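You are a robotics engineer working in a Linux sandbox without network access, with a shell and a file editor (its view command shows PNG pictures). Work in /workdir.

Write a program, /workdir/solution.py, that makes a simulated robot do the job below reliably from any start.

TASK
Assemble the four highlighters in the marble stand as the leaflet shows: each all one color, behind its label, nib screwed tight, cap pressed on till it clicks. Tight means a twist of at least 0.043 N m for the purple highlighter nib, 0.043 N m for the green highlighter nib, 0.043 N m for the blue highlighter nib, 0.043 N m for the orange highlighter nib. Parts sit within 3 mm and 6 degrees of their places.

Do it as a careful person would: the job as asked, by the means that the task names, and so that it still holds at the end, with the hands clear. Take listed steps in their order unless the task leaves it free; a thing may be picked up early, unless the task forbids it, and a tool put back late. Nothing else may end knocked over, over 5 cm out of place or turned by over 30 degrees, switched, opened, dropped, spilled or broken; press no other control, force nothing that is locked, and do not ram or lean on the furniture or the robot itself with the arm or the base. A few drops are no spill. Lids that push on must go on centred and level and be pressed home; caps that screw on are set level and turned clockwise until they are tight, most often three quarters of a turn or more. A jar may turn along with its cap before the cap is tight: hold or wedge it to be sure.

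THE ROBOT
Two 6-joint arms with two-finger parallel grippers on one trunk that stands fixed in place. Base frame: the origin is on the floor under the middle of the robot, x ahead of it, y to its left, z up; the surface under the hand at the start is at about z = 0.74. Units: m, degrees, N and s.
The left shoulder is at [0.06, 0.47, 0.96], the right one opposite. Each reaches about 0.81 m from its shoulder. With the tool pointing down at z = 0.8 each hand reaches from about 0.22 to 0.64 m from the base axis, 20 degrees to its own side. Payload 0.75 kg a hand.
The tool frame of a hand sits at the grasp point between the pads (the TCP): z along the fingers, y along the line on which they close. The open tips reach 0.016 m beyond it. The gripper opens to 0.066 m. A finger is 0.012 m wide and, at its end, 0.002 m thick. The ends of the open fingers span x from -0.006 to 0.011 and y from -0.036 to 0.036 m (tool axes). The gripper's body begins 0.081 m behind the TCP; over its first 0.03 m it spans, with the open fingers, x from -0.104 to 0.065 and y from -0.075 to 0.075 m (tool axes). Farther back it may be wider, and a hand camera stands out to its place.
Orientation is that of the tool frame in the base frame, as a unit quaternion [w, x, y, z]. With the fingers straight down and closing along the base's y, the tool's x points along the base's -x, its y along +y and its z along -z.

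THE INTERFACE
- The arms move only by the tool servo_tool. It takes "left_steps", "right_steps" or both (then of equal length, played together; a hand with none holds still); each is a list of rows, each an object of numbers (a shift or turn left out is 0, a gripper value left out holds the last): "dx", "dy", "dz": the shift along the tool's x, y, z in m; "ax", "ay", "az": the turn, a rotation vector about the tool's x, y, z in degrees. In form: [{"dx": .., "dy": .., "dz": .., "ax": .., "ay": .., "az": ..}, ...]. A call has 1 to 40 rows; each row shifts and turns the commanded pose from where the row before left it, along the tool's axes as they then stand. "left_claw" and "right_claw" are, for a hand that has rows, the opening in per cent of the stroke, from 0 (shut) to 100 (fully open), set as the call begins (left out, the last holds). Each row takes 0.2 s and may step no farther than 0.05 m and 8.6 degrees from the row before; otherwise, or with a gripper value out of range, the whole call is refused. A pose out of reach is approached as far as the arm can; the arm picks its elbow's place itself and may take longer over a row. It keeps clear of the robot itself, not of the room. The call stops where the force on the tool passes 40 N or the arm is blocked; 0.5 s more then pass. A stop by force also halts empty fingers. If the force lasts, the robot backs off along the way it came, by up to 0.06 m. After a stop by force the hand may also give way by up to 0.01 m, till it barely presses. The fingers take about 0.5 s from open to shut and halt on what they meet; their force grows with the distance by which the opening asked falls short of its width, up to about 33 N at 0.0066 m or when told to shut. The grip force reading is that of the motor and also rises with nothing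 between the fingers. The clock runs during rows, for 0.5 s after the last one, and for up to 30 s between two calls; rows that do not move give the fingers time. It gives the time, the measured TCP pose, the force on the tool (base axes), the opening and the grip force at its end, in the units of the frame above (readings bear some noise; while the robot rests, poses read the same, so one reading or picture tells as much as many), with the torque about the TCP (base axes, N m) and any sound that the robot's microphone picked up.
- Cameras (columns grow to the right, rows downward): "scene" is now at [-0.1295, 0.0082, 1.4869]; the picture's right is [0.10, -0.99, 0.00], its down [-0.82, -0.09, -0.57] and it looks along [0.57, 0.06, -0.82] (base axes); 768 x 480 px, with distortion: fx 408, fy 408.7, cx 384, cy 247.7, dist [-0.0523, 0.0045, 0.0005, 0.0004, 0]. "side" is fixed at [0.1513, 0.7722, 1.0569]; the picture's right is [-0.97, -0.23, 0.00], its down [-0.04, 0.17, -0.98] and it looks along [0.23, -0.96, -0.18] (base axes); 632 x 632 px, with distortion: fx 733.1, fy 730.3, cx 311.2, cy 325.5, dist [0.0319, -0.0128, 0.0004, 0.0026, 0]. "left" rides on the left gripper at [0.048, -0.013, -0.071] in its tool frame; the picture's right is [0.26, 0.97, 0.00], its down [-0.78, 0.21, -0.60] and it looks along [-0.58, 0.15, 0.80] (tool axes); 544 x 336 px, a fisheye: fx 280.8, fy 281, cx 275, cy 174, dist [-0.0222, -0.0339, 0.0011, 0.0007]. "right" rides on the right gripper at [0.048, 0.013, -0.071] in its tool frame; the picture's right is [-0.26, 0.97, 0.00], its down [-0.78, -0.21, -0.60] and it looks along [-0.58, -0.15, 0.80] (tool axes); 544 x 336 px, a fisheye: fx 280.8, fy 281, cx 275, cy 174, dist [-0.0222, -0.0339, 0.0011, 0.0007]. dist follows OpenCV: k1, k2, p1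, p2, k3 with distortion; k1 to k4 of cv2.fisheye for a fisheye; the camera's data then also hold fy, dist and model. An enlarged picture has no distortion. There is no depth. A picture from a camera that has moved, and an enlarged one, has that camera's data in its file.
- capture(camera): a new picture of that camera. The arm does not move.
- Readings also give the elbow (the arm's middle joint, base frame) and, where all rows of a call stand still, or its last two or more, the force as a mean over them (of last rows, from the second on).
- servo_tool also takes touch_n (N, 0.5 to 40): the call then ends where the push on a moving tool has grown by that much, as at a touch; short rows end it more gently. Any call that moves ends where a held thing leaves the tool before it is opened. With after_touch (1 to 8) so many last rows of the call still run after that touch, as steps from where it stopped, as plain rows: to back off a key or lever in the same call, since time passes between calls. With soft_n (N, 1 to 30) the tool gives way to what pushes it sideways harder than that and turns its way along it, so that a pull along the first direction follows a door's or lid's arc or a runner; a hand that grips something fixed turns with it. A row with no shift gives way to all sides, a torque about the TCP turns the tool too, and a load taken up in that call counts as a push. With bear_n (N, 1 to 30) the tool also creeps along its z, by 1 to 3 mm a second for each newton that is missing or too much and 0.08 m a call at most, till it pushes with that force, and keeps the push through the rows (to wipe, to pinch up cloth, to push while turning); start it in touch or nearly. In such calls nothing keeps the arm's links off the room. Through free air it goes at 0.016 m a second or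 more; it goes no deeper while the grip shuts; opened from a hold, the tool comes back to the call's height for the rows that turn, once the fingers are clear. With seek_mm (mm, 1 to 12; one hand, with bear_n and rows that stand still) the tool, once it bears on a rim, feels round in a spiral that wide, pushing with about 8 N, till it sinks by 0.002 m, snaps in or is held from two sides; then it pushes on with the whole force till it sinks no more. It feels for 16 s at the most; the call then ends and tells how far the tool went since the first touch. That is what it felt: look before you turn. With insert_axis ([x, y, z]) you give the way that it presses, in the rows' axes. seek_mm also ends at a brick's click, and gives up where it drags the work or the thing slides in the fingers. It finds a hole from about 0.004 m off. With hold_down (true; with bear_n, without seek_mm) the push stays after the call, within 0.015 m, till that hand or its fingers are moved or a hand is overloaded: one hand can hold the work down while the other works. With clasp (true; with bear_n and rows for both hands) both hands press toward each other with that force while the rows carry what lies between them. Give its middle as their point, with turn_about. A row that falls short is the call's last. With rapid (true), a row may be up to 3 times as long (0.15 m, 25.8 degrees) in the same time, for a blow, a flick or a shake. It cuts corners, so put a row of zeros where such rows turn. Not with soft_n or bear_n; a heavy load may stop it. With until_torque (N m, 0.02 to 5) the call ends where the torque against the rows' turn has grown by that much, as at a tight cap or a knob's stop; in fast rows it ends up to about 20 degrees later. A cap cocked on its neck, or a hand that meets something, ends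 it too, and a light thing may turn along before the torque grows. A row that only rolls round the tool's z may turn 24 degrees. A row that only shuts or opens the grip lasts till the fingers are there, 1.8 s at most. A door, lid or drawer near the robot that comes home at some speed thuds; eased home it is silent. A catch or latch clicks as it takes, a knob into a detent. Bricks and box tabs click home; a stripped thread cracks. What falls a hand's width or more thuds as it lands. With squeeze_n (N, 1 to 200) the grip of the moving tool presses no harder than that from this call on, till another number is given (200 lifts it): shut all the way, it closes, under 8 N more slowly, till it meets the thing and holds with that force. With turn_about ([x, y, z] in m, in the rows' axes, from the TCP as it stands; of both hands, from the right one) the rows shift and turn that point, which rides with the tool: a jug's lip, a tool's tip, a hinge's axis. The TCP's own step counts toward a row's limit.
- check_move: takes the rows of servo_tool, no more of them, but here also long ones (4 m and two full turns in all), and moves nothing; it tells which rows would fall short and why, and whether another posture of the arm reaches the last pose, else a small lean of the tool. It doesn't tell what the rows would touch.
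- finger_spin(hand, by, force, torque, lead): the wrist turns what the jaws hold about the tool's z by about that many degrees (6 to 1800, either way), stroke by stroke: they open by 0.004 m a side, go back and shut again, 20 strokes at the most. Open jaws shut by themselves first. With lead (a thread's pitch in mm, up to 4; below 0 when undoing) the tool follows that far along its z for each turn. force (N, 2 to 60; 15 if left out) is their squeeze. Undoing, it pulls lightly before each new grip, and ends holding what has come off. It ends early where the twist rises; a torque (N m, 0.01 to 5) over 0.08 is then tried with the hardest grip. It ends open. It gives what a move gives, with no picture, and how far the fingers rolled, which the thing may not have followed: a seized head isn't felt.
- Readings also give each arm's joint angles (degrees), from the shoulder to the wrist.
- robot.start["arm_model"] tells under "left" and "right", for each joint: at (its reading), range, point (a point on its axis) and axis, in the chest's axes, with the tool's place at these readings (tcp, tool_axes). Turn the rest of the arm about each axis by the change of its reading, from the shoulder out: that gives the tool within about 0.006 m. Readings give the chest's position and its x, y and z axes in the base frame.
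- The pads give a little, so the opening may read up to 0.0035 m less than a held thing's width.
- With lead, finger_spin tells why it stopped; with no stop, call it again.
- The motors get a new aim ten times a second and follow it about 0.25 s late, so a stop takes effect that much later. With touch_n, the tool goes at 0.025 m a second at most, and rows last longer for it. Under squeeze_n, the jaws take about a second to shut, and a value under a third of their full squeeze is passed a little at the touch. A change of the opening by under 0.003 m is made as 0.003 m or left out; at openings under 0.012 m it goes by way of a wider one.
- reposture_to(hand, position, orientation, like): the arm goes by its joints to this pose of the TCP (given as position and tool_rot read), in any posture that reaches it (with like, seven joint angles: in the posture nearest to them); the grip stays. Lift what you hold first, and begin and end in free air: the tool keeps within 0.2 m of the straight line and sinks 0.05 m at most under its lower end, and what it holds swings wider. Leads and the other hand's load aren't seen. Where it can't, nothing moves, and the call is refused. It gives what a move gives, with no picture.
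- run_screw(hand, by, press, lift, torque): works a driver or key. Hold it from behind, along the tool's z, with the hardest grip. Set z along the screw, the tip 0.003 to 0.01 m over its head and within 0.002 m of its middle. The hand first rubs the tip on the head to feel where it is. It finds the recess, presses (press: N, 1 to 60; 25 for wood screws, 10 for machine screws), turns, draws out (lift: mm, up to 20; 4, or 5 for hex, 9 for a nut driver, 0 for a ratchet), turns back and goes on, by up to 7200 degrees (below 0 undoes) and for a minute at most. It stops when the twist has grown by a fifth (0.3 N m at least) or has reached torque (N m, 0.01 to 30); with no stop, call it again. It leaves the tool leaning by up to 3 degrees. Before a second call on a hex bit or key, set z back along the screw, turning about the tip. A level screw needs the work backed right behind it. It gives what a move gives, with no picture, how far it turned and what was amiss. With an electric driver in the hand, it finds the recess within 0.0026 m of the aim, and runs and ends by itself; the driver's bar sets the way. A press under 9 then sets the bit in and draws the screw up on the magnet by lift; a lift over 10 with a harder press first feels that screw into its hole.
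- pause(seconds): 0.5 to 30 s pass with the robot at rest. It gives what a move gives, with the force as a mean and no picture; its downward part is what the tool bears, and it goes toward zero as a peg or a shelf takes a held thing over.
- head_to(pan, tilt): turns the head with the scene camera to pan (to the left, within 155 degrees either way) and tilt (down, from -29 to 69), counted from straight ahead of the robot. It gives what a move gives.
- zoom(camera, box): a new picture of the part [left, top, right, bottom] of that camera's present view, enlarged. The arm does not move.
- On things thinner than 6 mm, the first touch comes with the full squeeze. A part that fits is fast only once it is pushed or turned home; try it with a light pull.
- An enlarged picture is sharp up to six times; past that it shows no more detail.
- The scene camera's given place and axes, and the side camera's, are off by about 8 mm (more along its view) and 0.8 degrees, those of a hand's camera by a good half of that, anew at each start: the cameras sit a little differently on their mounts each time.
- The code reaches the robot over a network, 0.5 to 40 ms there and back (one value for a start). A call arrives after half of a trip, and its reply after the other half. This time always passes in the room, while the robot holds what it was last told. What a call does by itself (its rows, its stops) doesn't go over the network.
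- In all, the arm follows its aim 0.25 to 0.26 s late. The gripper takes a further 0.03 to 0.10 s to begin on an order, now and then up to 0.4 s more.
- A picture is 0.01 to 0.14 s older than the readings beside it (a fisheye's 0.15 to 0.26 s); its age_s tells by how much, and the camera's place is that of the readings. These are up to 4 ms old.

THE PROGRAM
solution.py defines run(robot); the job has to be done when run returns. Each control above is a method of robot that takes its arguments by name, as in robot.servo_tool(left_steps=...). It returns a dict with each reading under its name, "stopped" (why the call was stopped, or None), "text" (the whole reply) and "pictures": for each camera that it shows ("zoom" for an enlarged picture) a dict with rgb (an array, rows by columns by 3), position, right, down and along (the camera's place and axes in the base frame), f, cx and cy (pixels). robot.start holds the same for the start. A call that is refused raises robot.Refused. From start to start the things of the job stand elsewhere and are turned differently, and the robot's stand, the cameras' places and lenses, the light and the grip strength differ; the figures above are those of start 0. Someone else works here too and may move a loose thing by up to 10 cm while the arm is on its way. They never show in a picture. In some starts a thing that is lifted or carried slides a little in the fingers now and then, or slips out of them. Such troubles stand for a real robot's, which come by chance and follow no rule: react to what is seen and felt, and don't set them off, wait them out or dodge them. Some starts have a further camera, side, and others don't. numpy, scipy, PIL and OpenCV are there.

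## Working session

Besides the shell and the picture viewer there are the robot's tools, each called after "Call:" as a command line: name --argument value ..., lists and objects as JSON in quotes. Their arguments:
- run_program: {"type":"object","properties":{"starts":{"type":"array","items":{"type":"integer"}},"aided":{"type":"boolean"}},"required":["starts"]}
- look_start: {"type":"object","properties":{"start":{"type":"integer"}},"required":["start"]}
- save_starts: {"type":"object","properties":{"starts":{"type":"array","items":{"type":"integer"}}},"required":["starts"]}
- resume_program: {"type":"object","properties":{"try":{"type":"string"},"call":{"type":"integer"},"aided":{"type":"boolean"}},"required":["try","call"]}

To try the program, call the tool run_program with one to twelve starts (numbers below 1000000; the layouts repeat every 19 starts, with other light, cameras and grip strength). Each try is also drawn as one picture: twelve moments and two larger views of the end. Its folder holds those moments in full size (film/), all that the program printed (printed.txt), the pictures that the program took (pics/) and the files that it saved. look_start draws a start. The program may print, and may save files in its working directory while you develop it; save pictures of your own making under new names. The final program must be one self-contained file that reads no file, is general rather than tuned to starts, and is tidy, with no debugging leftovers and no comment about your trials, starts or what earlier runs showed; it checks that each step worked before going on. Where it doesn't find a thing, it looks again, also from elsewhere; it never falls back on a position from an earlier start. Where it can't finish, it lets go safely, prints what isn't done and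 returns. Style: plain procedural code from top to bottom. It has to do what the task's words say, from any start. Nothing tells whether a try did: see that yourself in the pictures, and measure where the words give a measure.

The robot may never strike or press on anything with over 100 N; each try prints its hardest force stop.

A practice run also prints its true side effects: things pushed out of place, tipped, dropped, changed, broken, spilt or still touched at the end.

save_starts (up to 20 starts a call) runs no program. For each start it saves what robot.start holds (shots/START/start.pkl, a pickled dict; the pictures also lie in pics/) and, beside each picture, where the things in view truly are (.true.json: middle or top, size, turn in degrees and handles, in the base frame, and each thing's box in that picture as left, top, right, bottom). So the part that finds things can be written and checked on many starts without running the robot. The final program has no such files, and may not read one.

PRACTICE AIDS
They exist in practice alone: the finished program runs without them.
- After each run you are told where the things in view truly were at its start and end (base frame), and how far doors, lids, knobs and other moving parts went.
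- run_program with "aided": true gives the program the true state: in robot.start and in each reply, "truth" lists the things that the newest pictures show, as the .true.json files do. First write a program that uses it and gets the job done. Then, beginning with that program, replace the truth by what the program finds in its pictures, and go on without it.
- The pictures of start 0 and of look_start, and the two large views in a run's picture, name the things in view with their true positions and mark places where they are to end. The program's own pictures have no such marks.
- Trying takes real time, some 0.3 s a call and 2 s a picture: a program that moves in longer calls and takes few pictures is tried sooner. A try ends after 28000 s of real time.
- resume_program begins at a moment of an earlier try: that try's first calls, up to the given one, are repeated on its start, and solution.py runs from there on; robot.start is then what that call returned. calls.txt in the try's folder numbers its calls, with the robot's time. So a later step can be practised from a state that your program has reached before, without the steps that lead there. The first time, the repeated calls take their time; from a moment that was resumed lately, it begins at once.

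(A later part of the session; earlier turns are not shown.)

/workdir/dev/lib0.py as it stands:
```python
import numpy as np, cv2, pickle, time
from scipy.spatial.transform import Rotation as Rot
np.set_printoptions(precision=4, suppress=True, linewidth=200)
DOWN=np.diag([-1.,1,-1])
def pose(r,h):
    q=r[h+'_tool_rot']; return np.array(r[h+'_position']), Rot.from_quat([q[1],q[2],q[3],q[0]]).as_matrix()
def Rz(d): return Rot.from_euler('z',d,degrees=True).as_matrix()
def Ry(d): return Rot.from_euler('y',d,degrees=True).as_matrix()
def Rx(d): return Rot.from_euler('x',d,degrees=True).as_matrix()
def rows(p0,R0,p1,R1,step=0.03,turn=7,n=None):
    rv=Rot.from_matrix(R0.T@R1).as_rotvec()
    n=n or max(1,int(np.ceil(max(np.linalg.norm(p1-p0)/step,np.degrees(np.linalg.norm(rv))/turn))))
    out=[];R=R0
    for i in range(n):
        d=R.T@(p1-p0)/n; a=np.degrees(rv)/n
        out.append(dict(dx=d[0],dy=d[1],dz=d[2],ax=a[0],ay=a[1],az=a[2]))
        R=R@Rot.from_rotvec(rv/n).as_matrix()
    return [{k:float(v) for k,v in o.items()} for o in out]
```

View /workdir/view/a.png

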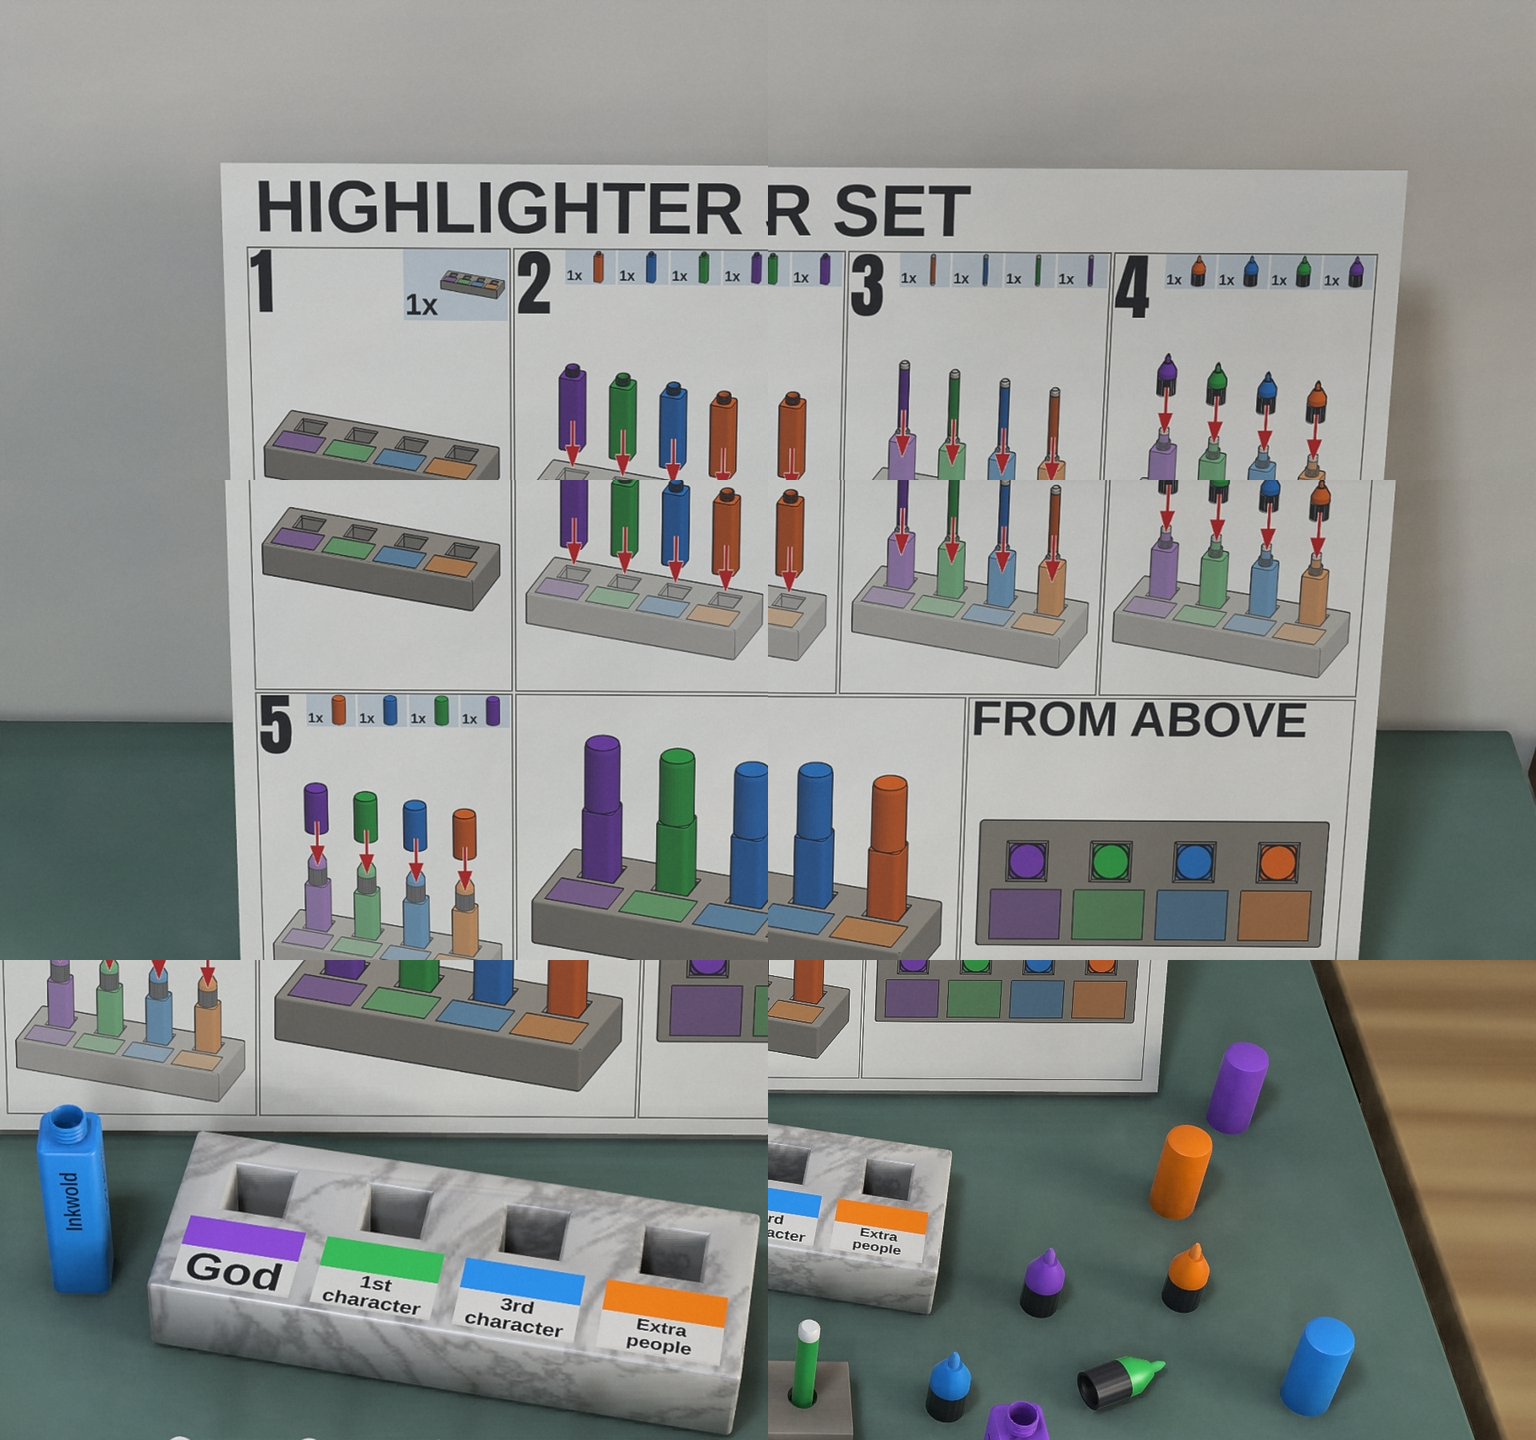

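View /workdir/view/b.png

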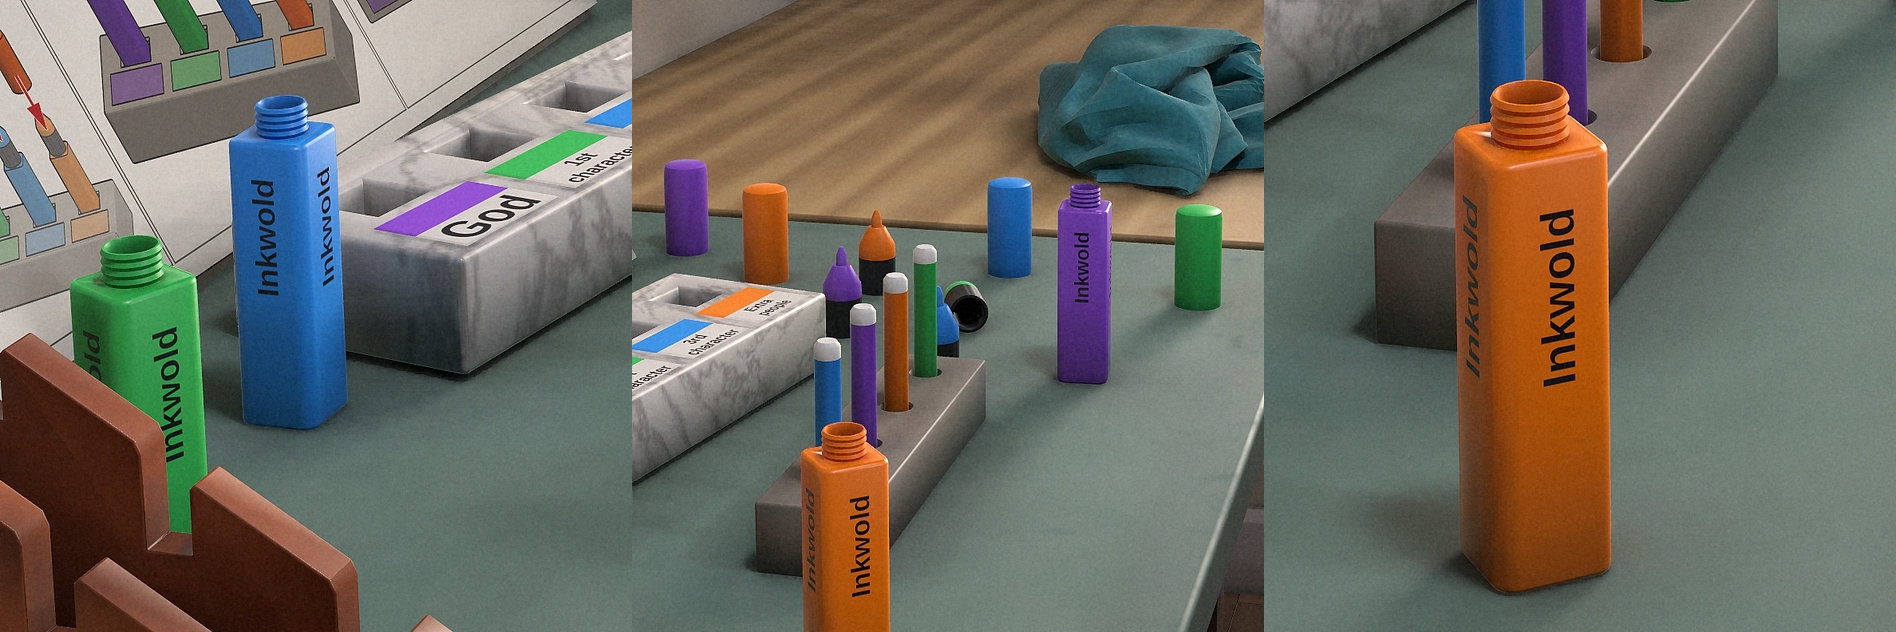

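```bash
cd /workdir; cat >> dev/lib0.py <<'E'
class Rec:
    def __init__(s,robot):
        s.robot=robot; s.log=[]; s.r=robot.start; s.out=open('log.txt','w'); s.n=0
        s.cmd={h:pose(s.r,h) for h in('left','right')}
        s.log.append(('start',{},{k:v for k,v in s.r.items() if k!='pictures'},None))
    def p(s,*a): print(*a,file=s.out,flush=True)
    def call(s,name,tag=None,**k):
        r=getattr(s.robot,name)(**k); s.n+=1
        if 'clock' in r: s.r=r
        d={a:b for a,b in s.r.items() if a not in('pictures','truth','arm_model')}
        d['text']=r['text']; d['cmd']=dict(s.cmd); d['pictures']={c:{**p,'rgb':cv2.imencode('.png',p['rgb'][...,::-1])[1]} for c,p in r.get('pictures',{}).items()}
        if 'truth' in r: d['truth']=r['truth']
        s.log.append((name,k,d,tag)); return r
    def go(s,h,p,R,step=0.03,turn=7,n=None,still=0,**k):
        p=np.array(p,float); rr=rows(*s.cmd[h],p,R,step,turn,n)+[{'dx':0.}]*still; s.cmd[h]=(p,R)
        while len(rr)>40: s.call('servo_tool',**{h+'_steps':rr[:40]},**k); rr=rr[40:]
        return s.call('servo_tool',**{h+'_steps':rr},**k)
    def err(s,h):
        p,R=pose(s.r,h); pc,Rc=s.cmd[h]
        return (p-pc)*1000, np.degrees(Rot.from_matrix(R@Rc.T).as_rotvec())
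    def save(s): pickle.dump(s.log,open('log.pkl','wb'))
E
cat dev/lib0.py > solution.py; cat >> solution.py <<'E'
def run(robot):
    s=Rec(robot)
    s.go('left',[0.3,0.42,1.05],DOWN)
    h='right'
    P=np.array([0.50,-0.034,0.90])
    s.go(h,P+[0,0,.05],DOWN); s.go(h,P,DOWN); s.p('first',*s.err(h))
    for i in range(3): s.go(h,P,DOWN); s.p('still',*s.err(h),s.r['right_contact_force'])
    s.call('pause',seconds=3); s.p('pause',*s.err(h),s.r['right_contact_force'])
    s.call('capture',camera=h,tag='a')
    s.call('zoom',camera=h,box=[0,0,544,336],tag='a')
    s.call('zoom',camera=h,box=[136,0,408,168],tag='a')
    s.call('zoom',camera=h,box=[200,0,336,84],tag='a')
    for ax in range(3):
        for d in [1,2,3,4,5,6,5,4,3,2,1,0,-1,-2,-3,-4,0]:
            q=P.copy(); q[ax]+=d/1000; s.go(h,q,DOWN)
            s.p('ax',ax,d,(pose(s.r,h)[0]-P)*1000,s.err(h)[1].round(2),s.r['right_contact_force'])
    for w in [100,60,30,10,0]:
        s.go(h,P,DOWN,still=3,right_claw=w); s.p('claw',w,s.r['right_width'],s.r['right_grasp_force'])
        s.call('capture',camera=h,tag='f'); s.call('zoom',camera=h,box=[190,100,360,205],tag='f')
    s.save()
E
```

```text
(no output)
```

Call:
run_program --starts '[0]'

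```text
start 0: the program ran to its end; ended at 56 s after 77 calls; force stops 0; side effects: none; picture: runs/004_start0/film.png
truly, at the start (base frame, m): marble desk stand middle [0.507, -0.034, 0.758], turned -101.0 degrees; purple highlighter barrel middle [0.335, -0.151, 0.783], turned 5.0 degrees; purple ink cartridge middle [0.384, 0.018, 0.782], turned -90.0 degrees; green highlighter barrel middle [0.506, 0.211, 0.783], turned -115.0 degrees; green ink cartridge middle [0.384, -0.066, 0.782], turned -90.0 degrees; blue highlighter barrel middle [0.524, 0.107, 0.783], turned 180.0 degrees; blue ink cartridge middle [0.385, 0.06, 0.782], turned -90.0 degrees; orange highlighter barrel middle [0.346, 0.162, 0.783], turned -140.0 degrees; orange ink cartridge middle [0.384, -0.024, 0.782], turned -90.0 degrees; purple highlighter nib middle [0.457, -0.187, 0.761], turned -85.0 degrees; purple barrel cap middle [0.581, -0.304, 0.764], turned -99.0 degrees; green highlighter nib middle [0.407, -0.22, 0.749], turned -67.0 degrees; green barrel cap middle [0.302, -0.271, 0.764], turned -105.0 degrees; blue highlighter nib middle [0.397, -0.135, 0.761], turned -108.0 degrees; blue barrel cap middle [0.404, -0.304, 0.764], turned -53.0 degrees; orange highlighter nib middle [0.461, -0.257, 0.761], turned -91.0 degrees
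truly, at the end (base frame, m): marble desk stand middle [0.507, -0.034, 0.758], turned -101.0 degrees; purple highlighter barrel middle [0.335, -0.151, 0.783], turned 5.0 degrees; purple ink cartridge middle [0.384, 0.018, 0.782], turned -90.0 degrees; green highlighter barrel middle [0.506, 0.211, 0.783], turned -115.0 degrees; green ink cartridge middle [0.384, -0.066, 0.782], turned -90.0 degrees; blue highlighter barrel middle [0.524, 0.107, 0.783], turned 180.0 degrees; blue ink cartridge middle [0.385, 0.06, 0.782], turned -90.0 degrees; orange highlighter barrel middle [0.346, 0.162, 0.783], turned -140.0 degrees; orange ink cartridge middle [0.384, -0.024, 0.782], turned -90.0 degrees; purple highlighter nib middle [0.457, -0.187, 0.761], turned -85.0 degrees; purple barrel cap middle [0.581, -0.304, 0.764], turned -99.0 degrees; green highlighter nib middle [0.407, -0.22, 0.749], turned -67.0 degrees; green barrel cap middle [0.302, -0.271, 0.764], turned -105.0 degrees; blue highlighter nib middle [0.397, -0.135, 0.761], turned -108.0 degrees; blue barrel cap middle [0.404, -0.304, 0.764], turned -53.0 degrees; orange highlighter nib middle [0.461, -0.257, 0.761], turned -91.0 degrees
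```

```bash
cd /workdir; cat runs/004_start0/log.txt; python3 - <<'E'
import cv2,numpy as np,glob,pickle
L=pickle.load(open('/workdir/runs/004_start0/log.pkl','rb'))
im=[cv2.imdecode(list(d['pictures'].values())[0]['rgb'],1) for n,k,d,t in L[1:] if t]
print([i.shape for i in im])
for n,k,d,t in L[1:]:
    if t=='a': print({a:b for a,b in list(d['pictures'].values())[0].items() if a!='rgb'})
im=[cv2.resize(i,(544,336)) for i in im]
cv2.imwrite('/workdir/view/a.png',np.vstack([np.hstack(im[0:3]),np.hstack([im[3],im[8],im[12]]),np.hstack([im[9],im[11],im[13]])]))
E
```

```text
first [-32.7 -44.1  -3.8] [-1.8332  1.8332  0.1146]
still [-32.7 -44.4  -4.6] [-1.8332  1.8332  0.1146] [5.4, 4.8, -2.4]
still [-32.7 -44.3  -4.3] [-1.8332  1.8332  0.1146] [6.1, 5.8, -1.6]
still [-32.6 -44.3  -4. ] [-1.9477  1.7186  0.1146] [4.2, 4.5, -0.4]
pause [-32.4 -43.8  -2.5] [-1.8332  1.604   0.2291] [6.4, 4.6, -1.9]
ax 0 1 [-31.8 -42.9  -1.3] [-1.6   1.37  0.23] [-3.1, -3.6, -3.8]
ax 0 2 [-31.7 -42.8  -0.8] [-1.6   1.37  0.23] [-3.3, -3.0, -4.3]
ax 0 3 [-30.6 -41.8   3.7] [-1.15  1.03  0.23] [-5.2, -6.2, -3.5]
ax 0 4 [-29.6 -41.2   7.4] [-1.03  0.69  0.11] [-6.9, -7.8, -3.8]
ax 0 5 [-29.5 -41.2   7.7] [-0.92  0.69  0.11] [-7.4, -6.6, -3.4]
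ax 0 6 [-28.  -41.4   9.5] [-0.8   0.57  0.11] [-9.0, -8.2, -3.4]
ax 0 5 [-28.  -41.5   9.6] [-0.8   0.46  0.11] [2.9, 3.2, 1.5]
ax 0 4 [-28.  -41.6   9.6] [-0.8   0.46  0.11] [6.2, 5.6, 1.2]
ax 0 3 [-28.9 -42.2   8. ] [-1.03  0.8   0.11] [10.8, 9.3, 1.9]
ax 0 2 [-29.4 -42.9   5.5] [-1.26  0.92  0.11] [12.1, 10.8, 2.4]
ax 0 1 [-30.2 -43.    4.7] [-1.26  1.03  0.11] [13.2, 11.1, 2.3]
ax 0 0 [-30.7 -43.4   3.1] [-1.37  1.15  0.11] [12.7, 12.2, 1.4]
ax 0 -1 [-31.9 -44.1  -0.3] [-1.72  1.37  0.11] [15.0, 13.8, 0.8]
ax 0 -2 [-33.1 -43.9  -1.6] [-1.72  1.49  0.11] [15.8, 14.6, 2.2]
ax 0 -3 [-34.4 -43.5  -1.2] [-1.72  1.49  0.11] [15.5, 13.5, 1.0]
ax 0 -4 [-35.4 -43.2  -1.3] [-1.72  1.37  0.11] [13.8, 13.9, 1.5]
ax 0 0 [-34.1 -41.8   4. ] [-1.26  1.03  0.11] [-5.8, -5.1, -3.8]
ax 1 1 [-33.8 -41.6   5.4] [-1.15  0.92  0.11] [-5.8, -6.5, -3.4]
ax 1 2 [-32.7 -40.6  10.1] [-0.92  0.57  0.11] [-7.2, -7.1, -3.5]
ax 1 3 [-32.2 -39.7  11.3] [-0.69  0.46  0.11] [-9.3, -9.3, -2.5]
ax 1 4 [-31.6 -39.1  13.9] [-0.34  0.34  0.11] [-10.6, -10.7, -2.9]
ax 1 5 [-31.4 -38.3  16.3] [-0.23  0.11  0.11] [-11.0, -11.2, -3.9]
ax 1 6 [-30.6 -37.4  18.9] [-0.11  0.    0.11] [-12.1, -12.8, -2.7]
ax 1 5 [-30.7 -37.4  18.8] [-0.11  0.    0.11] [2.5, 1.7, 2.5]
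ax 1 4 [-31.4 -38.1  16.5] [-0.34  0.23  0.11] [6.2, 6.0, 3.9]
ax 1 3 [-32.  -38.4  14.6] [-0.34  0.34  0.11] [7.5, 7.9, 2.8]
ax 1 2 [-33.  -39.6   9.9] [-0.69  0.69  0.11] [9.7, 8.8, 2.7]
ax 1 1 [-32.7 -40.3   8.5] [-0.8  0.8  0. ] [9.9, 9.5, 2.6]
ax 1 0 [-32.7 -41.2   7.5] [-0.92  0.92  0.  ] [9.9, 11.1, 1.9]
ax 1 -1 [-32.6 -42.    5.6] [-1.03  1.03  0.  ] [11.0, 10.6, 2.3]
ax 1 -2 [-33.3 -43.5   1.4] [-1.26  1.26  0.  ] [13.1, 13.4, 1.0]
ax 1 -3 [-33.5 -44.6  -0.4] [-1.37  1.37  0.  ] [13.3, 12.9, 1.4]
ax 1 -4 [-33.2 -45.8  -2. ] [-1.49  1.49  0.  ] [14.8, 14.1, 1.0]
ax 1 0 [-31.9 -44.4   2.1] [-1.15  1.15  0.11] [-5.1, -5.3, -3.5]
ax 2 1 [-31.9 -44.3   2.6] [-1.03  1.15  0.11] [-5.2, -5.5, -3.8]
ax 2 2 [-31.9 -44.1   4. ] [-1.03  1.15  0.11] [-4.9, -6.4, -4.0]
ax 2 3 [-32.  -44.1   4.5] [-1.15  1.15  0.11] [-5.2, -5.1, -4.2]
ax 2 4 [-32.3 -44.4   6.3] [-1.15  1.26  0.11] [-5.9, -4.8, -4.5]
ax 2 5 [-32.5 -44.5   6.6] [-1.15  1.26  0.11] [-1.8, -1.4, -4.5]
ax 2 6 [-32.3 -44.3   6.9] [-1.15  1.26  0.11] [-2.1, -2.3, -2.8]
ax 2 5 [-32.3 -44.2   7.2] [-1.15  1.26  0.11] [-2.0, -1.7, -2.7]
ax 2 4 [-32.3 -44.    7.6] [-1.03  1.15  0.11] [-4.8, -5.0, -4.1]
ax 2 3 [-32.2 -43.9   7.9] [-1.03  1.15  0.11] [-4.2, -3.4, -2.4]
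ax 2 2 [-31.9 -43.6   7.9] [-1.03  1.03  0.11] [12.1, 10.4, 2.6]
ax 2 1 [-31.9 -43.6   7.9] [-1.03  1.03  0.11] [11.0, 10.3, 2.7]
ax 2 0 [-31.7 -43.5   7.5] [-0.92  0.92  0.11] [7.9, 8.1, 2.0]
ax 2 -1 [-31.5 -43.2   7.5] [-0.8   0.92  0.11] [8.3, 7.2, 1.5]
ax 2 -2 [-31.3 -43.    7.5] [-0.8   0.8   0.11] [6.0, 5.4, 1.7]
ax 2 -3 [-31.3 -43.1   5.3] [-0.69  0.69  0.11] [10.3, 9.4, 0.9]
ax 2 -4 [-31.4 -43.    5.2] [-0.69  0.69  0.11] [1.8, 0.2, -0.4]
ax 2 0 [-31.8 -43.3   5.4] [-0.92  0.92  0.11] [-5.4, -5.7, -3.8]
claw 100 0.0661 0.0
claw 60 0.04 0.0
claw 30 0.0199 0.0
claw 10 0.0059 0.0
claw 0 0.0 25.5
[(336, 544, 3), (544, 544, 3), (544, 544, 3), (544, 544, 3), (336, 544, 3), (544, 544, 3), (336, 544, 3), (544, 544, 3), (336, 544, 3), (544, 544, 3), (336, 544, 3), (544, 544, 3), (336, 544, 3), (544, 544, 3)]
{'position': array([ 0.4213, -0.0619,  0.9689]), 'right': array([ 0.2519,  0.967 , -0.0375]), 'down': array([ 0.7924, -0.1838,  0.5816]), 'along': array([ 0.5555, -0.1762, -0.8126]), 'f': 280.8, 'cx': 275.0, 'cy': 174.0, 'fy': 281.0, 'dist': array([-0.0222, -0.0339,  0.0011,  0.0007]), 'model': 'fisheye', 'age_s': 0.201}
{'position': array([ 0.4213, -0.0619,  0.9689]), 'right': array([ 0.2519,  0.967 , -0.0375]), 'down': array([ 0.7924, -0.1838,  0.5816]), 'along': array([ 0.5555, -0.1762, -0.8126]), 'f': 126.8, 'cx': 271.8, 'cy': 271.8, 'age_s': 0.197}
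{'position': array([ 0.4213, -0.0619,  0.9689]), 'right': array([ 0.2519,  0.967 , -0.0375]), 'down': array([ 0.7924, -0.1838,  0.5816]), 'along': array([ 0.5555, -0.1762, -0.8126]), 'f': 420.7, 'cx': 279.5, 'cy': 451.2, 'age_s': 0.204}
{'position': array([ 0.4213, -0.0619,  0.9689]), 'right': array([ 0.2519,  0.967 , -0.0375]), 'down': array([ 0.7924, -0.1838,  0.5816]), 'along': array([ 0.5556, -0.1762, -0.8126]), 'f': 929.4, 'cx': 301.5, 'cy': 776.0, 'age_s': 0.21}
```

View /workdir/view/a.png

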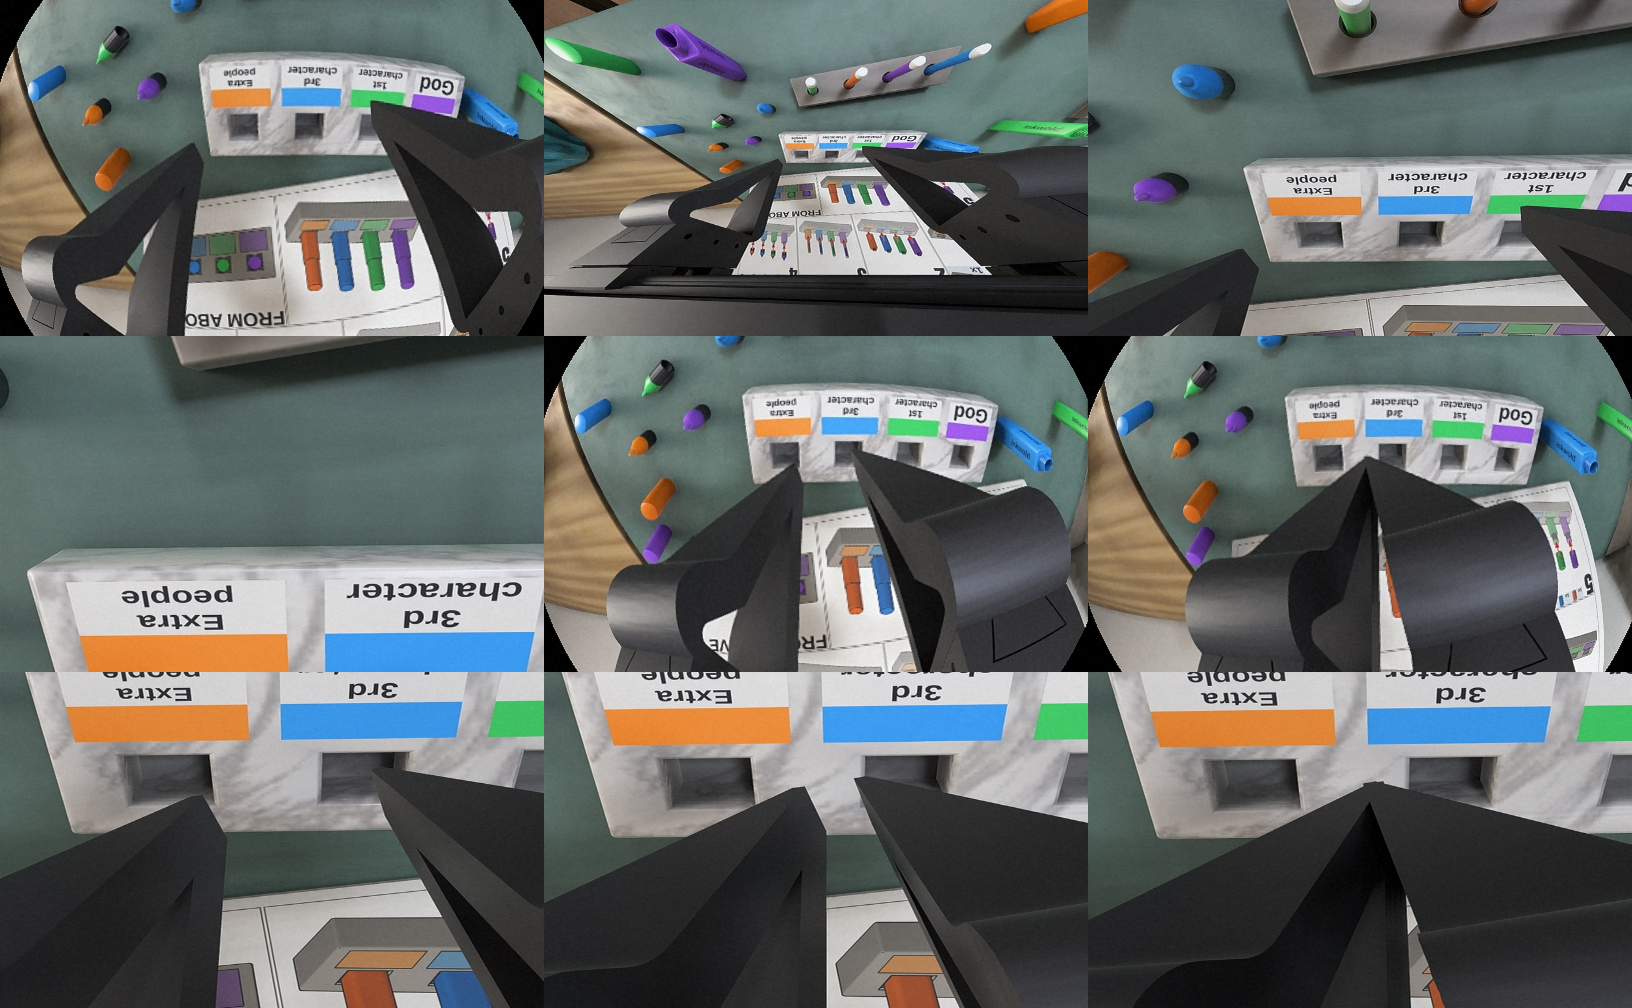

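```bash
cd /workdir; cat > dev/k1.py <<'E'
import pickle,sys,json,glob
sys.path.insert(0,'dev')
from lib0 import *
L=pickle.load(open('runs/004_start0/log.pkl','rb'))
am=L[0][2]['arm_model']
def fk(m,q):
    R=np.eye(3);t=np.zeros(3)
    for i in range(7):
        a=np.array(m['axis'][i]);p=np.array(m['point'][i])
        Ri=Rot.from_rotvec(a*np.radians(q[i]-m['at'][i])).as_matrix()
        t=t+R@(p-Ri@p);R=R@Ri
    return R@np.array(m['tcp'])+t+[0,0,.96],R@np.array(m['tool_axes']).T
for n,k,d,t in L[1:8]:
    for h in('left','right'):
        p,R=fk(am[h],d[h+'_joint angles']);p2,R2=pose(d,h)
        print(h,d[h+'_joint angles'],(p-p2)*1e3,np.degrees(Rot.from_matrix(R@R2.T).as_rotvec()))
print(L[3][2]['text'])
for h in am:
    P=np.array(am[h]['point']+[am[h]['tcp']]);print(np.linalg.norm(np.diff(P,axis=0),axis=1), np.linalg.norm(P[5]-P[3]))
    print(fk(am[h],[0]*7),fk(am[h],[0,0,0,90,0,0,0]),fk(am[h],[0,0,0,90,0,90,0]))
for i in range(19):
    T={}
    for f in glob.glob(f'shots/{i}/pics/*.true.json'):
        for t in json.load(open(f))['things']: T[t['name']]=t
    s=T['marble desk stand'];c=np.array(s['centre']);R=Rz(s['yaw'])
    o=[]
    for x in(-.078,-.026,.026,.078):
        p=c+R@[x,.018,0];o.append('%.2f/%.2f'%(np.hypot(p[0]-.06,p[1]-.47),np.hypot(p[0]-.06,p[1]+.47)))
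    print(i,o)
E
python3 dev/k1.py
```

```text
left [11.9, -20.8, 0.0, 113.4, 0.6, 87.7, 11.8] [-0.0679  0.0829 -0.2329] [ 0.0486  0.0263 -0.0296]
right [39.5, 3.2, 0.0, 92.0, 0.0, 85.5, 39.4] [ 0.0268 -0.1683 -0.1971] [ 0.0109  0.0334 -0.0653]
left [11.5, -21.0, 0.0, 113.5, 0.7, 87.8, 11.6] [ 0.0194  0.2382 -0.0855] [-0.0512  0.044   0.0591]
right [43.9, 57.2, 0.0, 14.0, -0.1, 108.6, 43.6] [-0.0307 -0.1654  0.1538] [ 0.0682  0.0857 -0.0121]
left [11.5, -21.0, 0.0, 113.6, 0.7, 87.8, 11.6] [-0.2449  0.3124 -0.5067] [-0.0312  0.1419  0.0592]
right [43.9, 52.6, 0.0, 37.3, -0.1, 92.8, 43.7] [ 0.1788 -0.373  -0.2415] [-0.1098 -0.0025  0.0348]
left [11.5, -21.0, 0.0, 113.6, 0.7, 87.8, 11.6] [-0.0449  0.2124 -0.5067] [-0.0317  0.1413 -0.0554]
right [43.9, 52.5, 0.0, 37.5, -0.1, 92.6, 43.7] [0.2602 0.0051 0.4976] [-0.0405 -0.0746  0.0351]
left [11.5, -21.1, 0.0, 113.6, 0.7, 87.8, 11.6] [-0.0959  0.2431  0.0233] [-0.0516  0.0433 -0.0555]
right [43.9, 52.5, 0.0, 37.5, -0.1, 92.6, 43.7] [ 0.2602 -0.0949  0.1976] [-0.0405 -0.0746  0.0351]
left [11.5, -21.1, 0.0, 113.6, 0.7, 87.8, 11.6] [0.0041 0.1431 0.0233] [-0.0516  0.0433 -0.0555]
right [44.0, 52.5, 0.0, 37.5, -0.1, 92.6, 43.7] [-0.5239  0.6159 -0.1024] [0.0739 0.0402 0.1315]
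left [11.5, -21.1, 0.0, 113.7, 0.7, 87.8, 11.6] [ 0.0398  0.0173 -0.2979] [-0.0316  0.0268 -0.0548]
right [44.0, 52.4, 0.0, 37.5, -0.1, 92.6, 43.7] [-0.6441  0.193  -0.6159] [0.0268 0.0806 0.0169]
clock: 6.0
left_position: [0.3013, 0.4182, 1.0486]
left_tool_rot: [-0.003, -0.001, 1.0, -0.005]
left_contact_force: [6.1, -0.9, 0.6]
left_moment: [0.01, -0.18, 0.0]
left_width: 0.0661
left_grasp_force: 0.0
left_joint angles: [11.5, -21.0, 0.0, 113.6, 0.7, 87.8, 11.6]
left_elbow: [0.0089, 0.48, 1.2611]
right_position: [0.4673, -0.0781, 0.8962]
right_tool_rot: [-0.016, -0.001, 1.0, -0.016]
right_contact_force: [14.7, 12.8, 1.0]
right_moment: [-0.09, 0.2, 0.04]
right_width: 0.0661
right_grasp_force: 0.1
right_joint angles: [43.9, 52.6, 0.0, 37.3, -0.1, 92.8, 43.7]
right_elbow: [0.2579, -0.28, 1.095]
right joints allow a turn about the tool's z of: [130.0, -210.0]
chest position: [0.0001, 0.0002, 0.9602]
chest axes: [[1.0, 0.0, 0.0], [0.0, 1.0, 0.0], [0.0, 0.0, 1.0]]
head pan, tilt: [6.0, 55.1]
[0.048  0.     0.3058 0.2001 0.1    0.1048 0.0949] 0.30003448135172733
(array([0.1193, 0.47  , 1.7597]), array([[ 1.    ,  0.0009, -0.0008],
       [-0.0009,  1.    ,  0.    ],
       [ 0.0008,  0.0001,  1.    ]])) (array([0.6192, 0.47  , 1.2601]), array([[ 0.0008,  0.0002,  1.    ],
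       [-0.0008,  1.    , -0.0001],
       [-1.    , -0.0008,  0.0008]])) (array([0.4196, 0.47  , 1.0603]), array([[-1.    , -0.0008,  0.0008],
       [-0.0008,  1.    ,  0.0001],
       [-0.0008, -0.    , -1.    ]]))
[0.0481 0.     0.3058 0.2    0.1    0.1047 0.095 ] 0.30002308244533454
(array([ 0.1195, -0.47  ,  1.7597]), array([[ 1.    , -0.0008, -0.0006],
       [ 0.0007,  1.    , -0.0001],
       [ 0.0006, -0.    ,  1.    ]])) (array([ 0.6193, -0.47  ,  1.26  ]), array([[ 0.0007,  0.0001,  1.    ],
       [ 0.0008,  1.    , -0.0001],
       [-1.    ,  0.0008,  0.0007]])) (array([ 0.4196, -0.47  ,  1.0603]), array([[-1.    ,  0.0009,  0.0008],
       [ 0.0009,  1.    , -0.0001],
       [-0.0008,  0.    , -1.    ]]))
0 ['0.64/0.70', '0.67/0.66', '0.70/0.61', '0.74/0.57']
1 ['0.51/0.77', '0.53/0.72', '0.55/0.67', '0.57/0.62']
2 ['0.54/0.74', '0.58/0.70', '0.62/0.67', '0.66/0.64']
3 ['0.55/0.73', '0.60/0.70', '0.64/0.68', '0.69/0.65']
4 ['0.61/0.81', '0.64/0.78', '0.68/0.74', '0.72/0.71']
5 ['0.58/0.73', '0.62/0.69', '0.66/0.66', '0.71/0.63']
6 ['0.63/0.73', '0.59/0.76', '0.55/0.79', '0.51/0.83']
7 ['0.57/0.67', '0.54/0.71', '0.52/0.76', '0.50/0.81']
8 ['0.59/0.72', '0.63/0.68', '0.66/0.64', '0.70/0.61']
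9 ['0.55/0.76', '0.58/0.72', '0.62/0.68', '0.65/0.64']
10 ['0.56/0.81', '0.58/0.76', '0.61/0.71', '0.63/0.67']
11 ['0.64/0.70', '0.67/0.66', '0.71/0.62', '0.75/0.59']
12 ['0.56/0.69', '0.61/0.67', '0.66/0.65', '0.71/0.64']
13 ['0.59/0.67', '0.63/0.62', '0.67/0.58', '0.70/0.54']
14 ['0.57/0.70', '0.61/0.66', '0.65/0.63', '0.69/0.59']
15 ['0.55/0.78', '0.57/0.73', '0.60/0.68', '0.63/0.64']
16 ['0.60/0.84', '0.62/0.80', '0.64/0.76', '0.67/0.72']
17 ['0.67/0.73', '0.69/0.68', '0.71/0.63', '0.73/0.59']
18 ['0.72/0.56', '0.70/0.60', '0.67/0.65', '0.66/0.70']
```

```bash
cd /workdir; cat >> dev/lib0.py <<'E'
SH={'left':np.array([.06,.47,.96]),'right':np.array([.06,-.47,.96])}
def ori(az,tilt,roll=0): return Rz(az)@Ry(-tilt)@DOWN@Rz(roll)
def wrist_d(h,p,R): return np.linalg.norm(p-0.2*R[:,2]-SH[h])
def camR(c): return np.array([c['right'],c['down'],c['along']])
def project(c,P):
    Q=(np.atleast_2d(P)-c['position'])@camR(c).T
    x=Q[:,:2]/Q[:,2:]; r=np.linalg.norm(x,axis=1,keepdims=True)+1e-12
    if c.get('model')=='fisheye':
        rr=np.linalg.norm(Q[:,:2],axis=1,keepdims=True)+1e-12; t=np.arctan2(rr,Q[:,2:]); k=c['dist']
        x=Q[:,:2]/rr*t*(1+k[0]*t**2+k[1]*t**4+k[2]*t**6+k[3]*t**8)
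    elif 'dist' in c:
        k=c['dist']; x=x*(1+k[0]*r**2+k[1]*r**4)
    return x*[c['f'],c.get('fy',c['f'])]+[c['cx'],c['cy']]
def hand_cam(s,h):
    c=dict(s.robot.start['pictures'][h]); p0,R0=pose(s.robot.start,h); p,R=pose(s.r,h); D=R@R0.T
    c['position']=p+D@(c['position']-p0)
    for k in('right','down','along'): c[k]=D@c[k]
    return c
def zoom_on(s,h,P,tag,pad=15):
    c=hand_cam(s,h); u=project(c,P); lo=np.maximum(u.min(0)-pad,0); hi=np.minimum(u.max(0)+pad,[544,336])
    if (hi-lo).min()<20: return None
    return s.call('zoom',camera=h,box=[int(lo[0]),int(lo[1]),int(hi[0]),int(hi[1])],tag=tag)
E
cat dev/lib0.py > solution.py; cat >> solution.py <<'E'
def run(robot):
    s=Rec(robot); rng=np.random.default_rng(1)
    st=[t for t in robot.start['truth'] if 'stand' in t['name']][0]; C=np.array(st['centre']); Rs=Rz(st['yaw'])
    corners=np.array([C+Rs@[a*.108,b*.04,c*.018] for a in(-1,1) for b in(-1,1) for c in(-1,1)])
    park={'left':[0.3,0.42,1.05],'right':[0.3,-0.42,1.05]}
    for h,o,sg in(('right','left',1),('left','right',-1)):
        s.go(o,park[o],DOWN)
        k=0
        while k<22:
            tilt=rng.uniform(-5,55); az=sg*rng.uniform(-30,90); roll=rng.uniform(-15,15)
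            R=ori(az,tilt,roll); p=np.array([rng.uniform(.3,.52),C[1]-sg*rng.uniform(-.05,.2),rng.uniform(.88,.95)])
            if wrist_d(h,p,R)>.575: continue
            pc=p+R@[.048,0,-.071]; v=(corners-pc)@R; v/=np.linalg.norm(v,axis=1,keepdims=True)
            if (v@[-.3,0,.95]).min()<.72 or (v[:,0]/v[:,2]).min()<-.62 or (v[:,0]/v[:,2]).max()>.15: continue
            if (p-.2*R[:,2])[0]<.22: continue
            k+=1
            s.go(h,p,R,still=2); s.p(h,k,p,round(az),round(tilt),*s.err(h),s.r['stopped'])
            zoom_on(s,h,corners,'cal')
        az=sg*40; R=ori(az,40); P=C+Rz(az)@[-.06,0,.15]
        s.go(h,P,R,still=2); s.p('wd',wrist_d(h,P,R),*s.err(h))
        if h=='right':
          for ax in range(3):
            for d in [1,2,3,4,5,6,5,4,3,2,1,0,-1,-2,-3,0]:
                q=P+Rz(az)[:,ax]*d/1000; s.go(h,q,R)
                s.p('ax',ax,d,((pose(s.r,h)[0]-P)@Rz(az)*1000).round(1),(s.err(h)[1]@Rz(az)).round(2),(s.r['right_contact_force']@Rz(az)).round(1))
                zoom_on(s,h,corners,'step')
        s.go(h,P+[-.1,-sg*.1,.08],R)
    s.save()
E
```

```text
(no output)
```

Call:
run_program --starts '[0]' --aided true

```text
start 0: the program ran to its end; ended at 146 s after 190 calls; force stops 0; side effects: none; picture: runs/005_start0/film.png
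truly, at the start (base frame, m): marble desk stand middle [0.507, -0.034, 0.758], turned -101.0 degrees; purple highlighter barrel middle [0.335, -0.151, 0.783], turned 5.0 degrees; purple ink cartridge middle [0.384, 0.018, 0.782], turned -90.0 degrees; green highlighter barrel middle [0.506, 0.211, 0.783], turned -115.0 degrees; green ink cartridge middle [0.384, -0.066, 0.782], turned -90.0 degrees; blue highlighter barrel middle [0.524, 0.107, 0.783], turned 180.0 degrees; blue ink cartridge middle [0.385, 0.06, 0.782], turned -90.0 degrees; orange highlighter barrel middle [0.346, 0.162, 0.783], turned -140.0 degrees; orange ink cartridge middle [0.384, -0.024, 0.782], turned -90.0 degrees; purple highlighter nib middle [0.457, -0.187, 0.761], turned -85.0 degrees; purple barrel cap middle [0.581, -0.304, 0.764], turned -99.0 degrees; green highlighter nib middle [0.407, -0.22, 0.749], turned -67.0 degrees; green barrel cap middle [0.302, -0.271, 0.764], turned -105.0 degrees; blue highlighter nib middle [0.397, -0.135, 0.761], turned -108.0 degrees; blue barrel cap middle [0.404, -0.304, 0.764], turned -53.0 degrees; orange highlighter nib middle [0.461, -0.257, 0.761], turned -91.0 degrees
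truly, at the end (base frame, m): marble desk stand middle [0.507, -0.034, 0.758], turned -101.0 degrees; purple highlighter barrel middle [0.335, -0.151, 0.783], turned 5.0 degrees; purple ink cartridge middle [0.384, 0.018, 0.782], turned -90.0 degrees; green highlighter barrel middle [0.506, 0.211, 0.783], turned -115.0 degrees; green ink cartridge middle [0.384, -0.066, 0.782], turned -90.0 degrees; blue highlighter barrel middle [0.524, 0.107, 0.783], turned 180.0 degrees; blue ink cartridge middle [0.385, 0.06, 0.782], turned -90.0 degrees; orange highlighter barrel middle [0.346, 0.162, 0.783], turned -140.0 degrees; orange ink cartridge middle [0.384, -0.024, 0.782], turned -90.0 degrees; purple highlighter nib middle [0.457, -0.187, 0.761], turned -85.0 degrees; purple barrel cap middle [0.581, -0.304, 0.764], turned -99.0 degrees; green highlighter nib middle [0.407, -0.22, 0.749], turned -67.0 degrees; green barrel cap middle [0.302, -0.271, 0.764], turned -105.0 degrees; blue highlighter nib middle [0.397, -0.135, 0.761], turned -108.0 degrees; blue barrel cap middle [0.404, -0.304, 0.764], turned -53.0 degrees; orange highlighter nib middle [0.461, -0.257, 0.761], turned -91.0 degrees
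```

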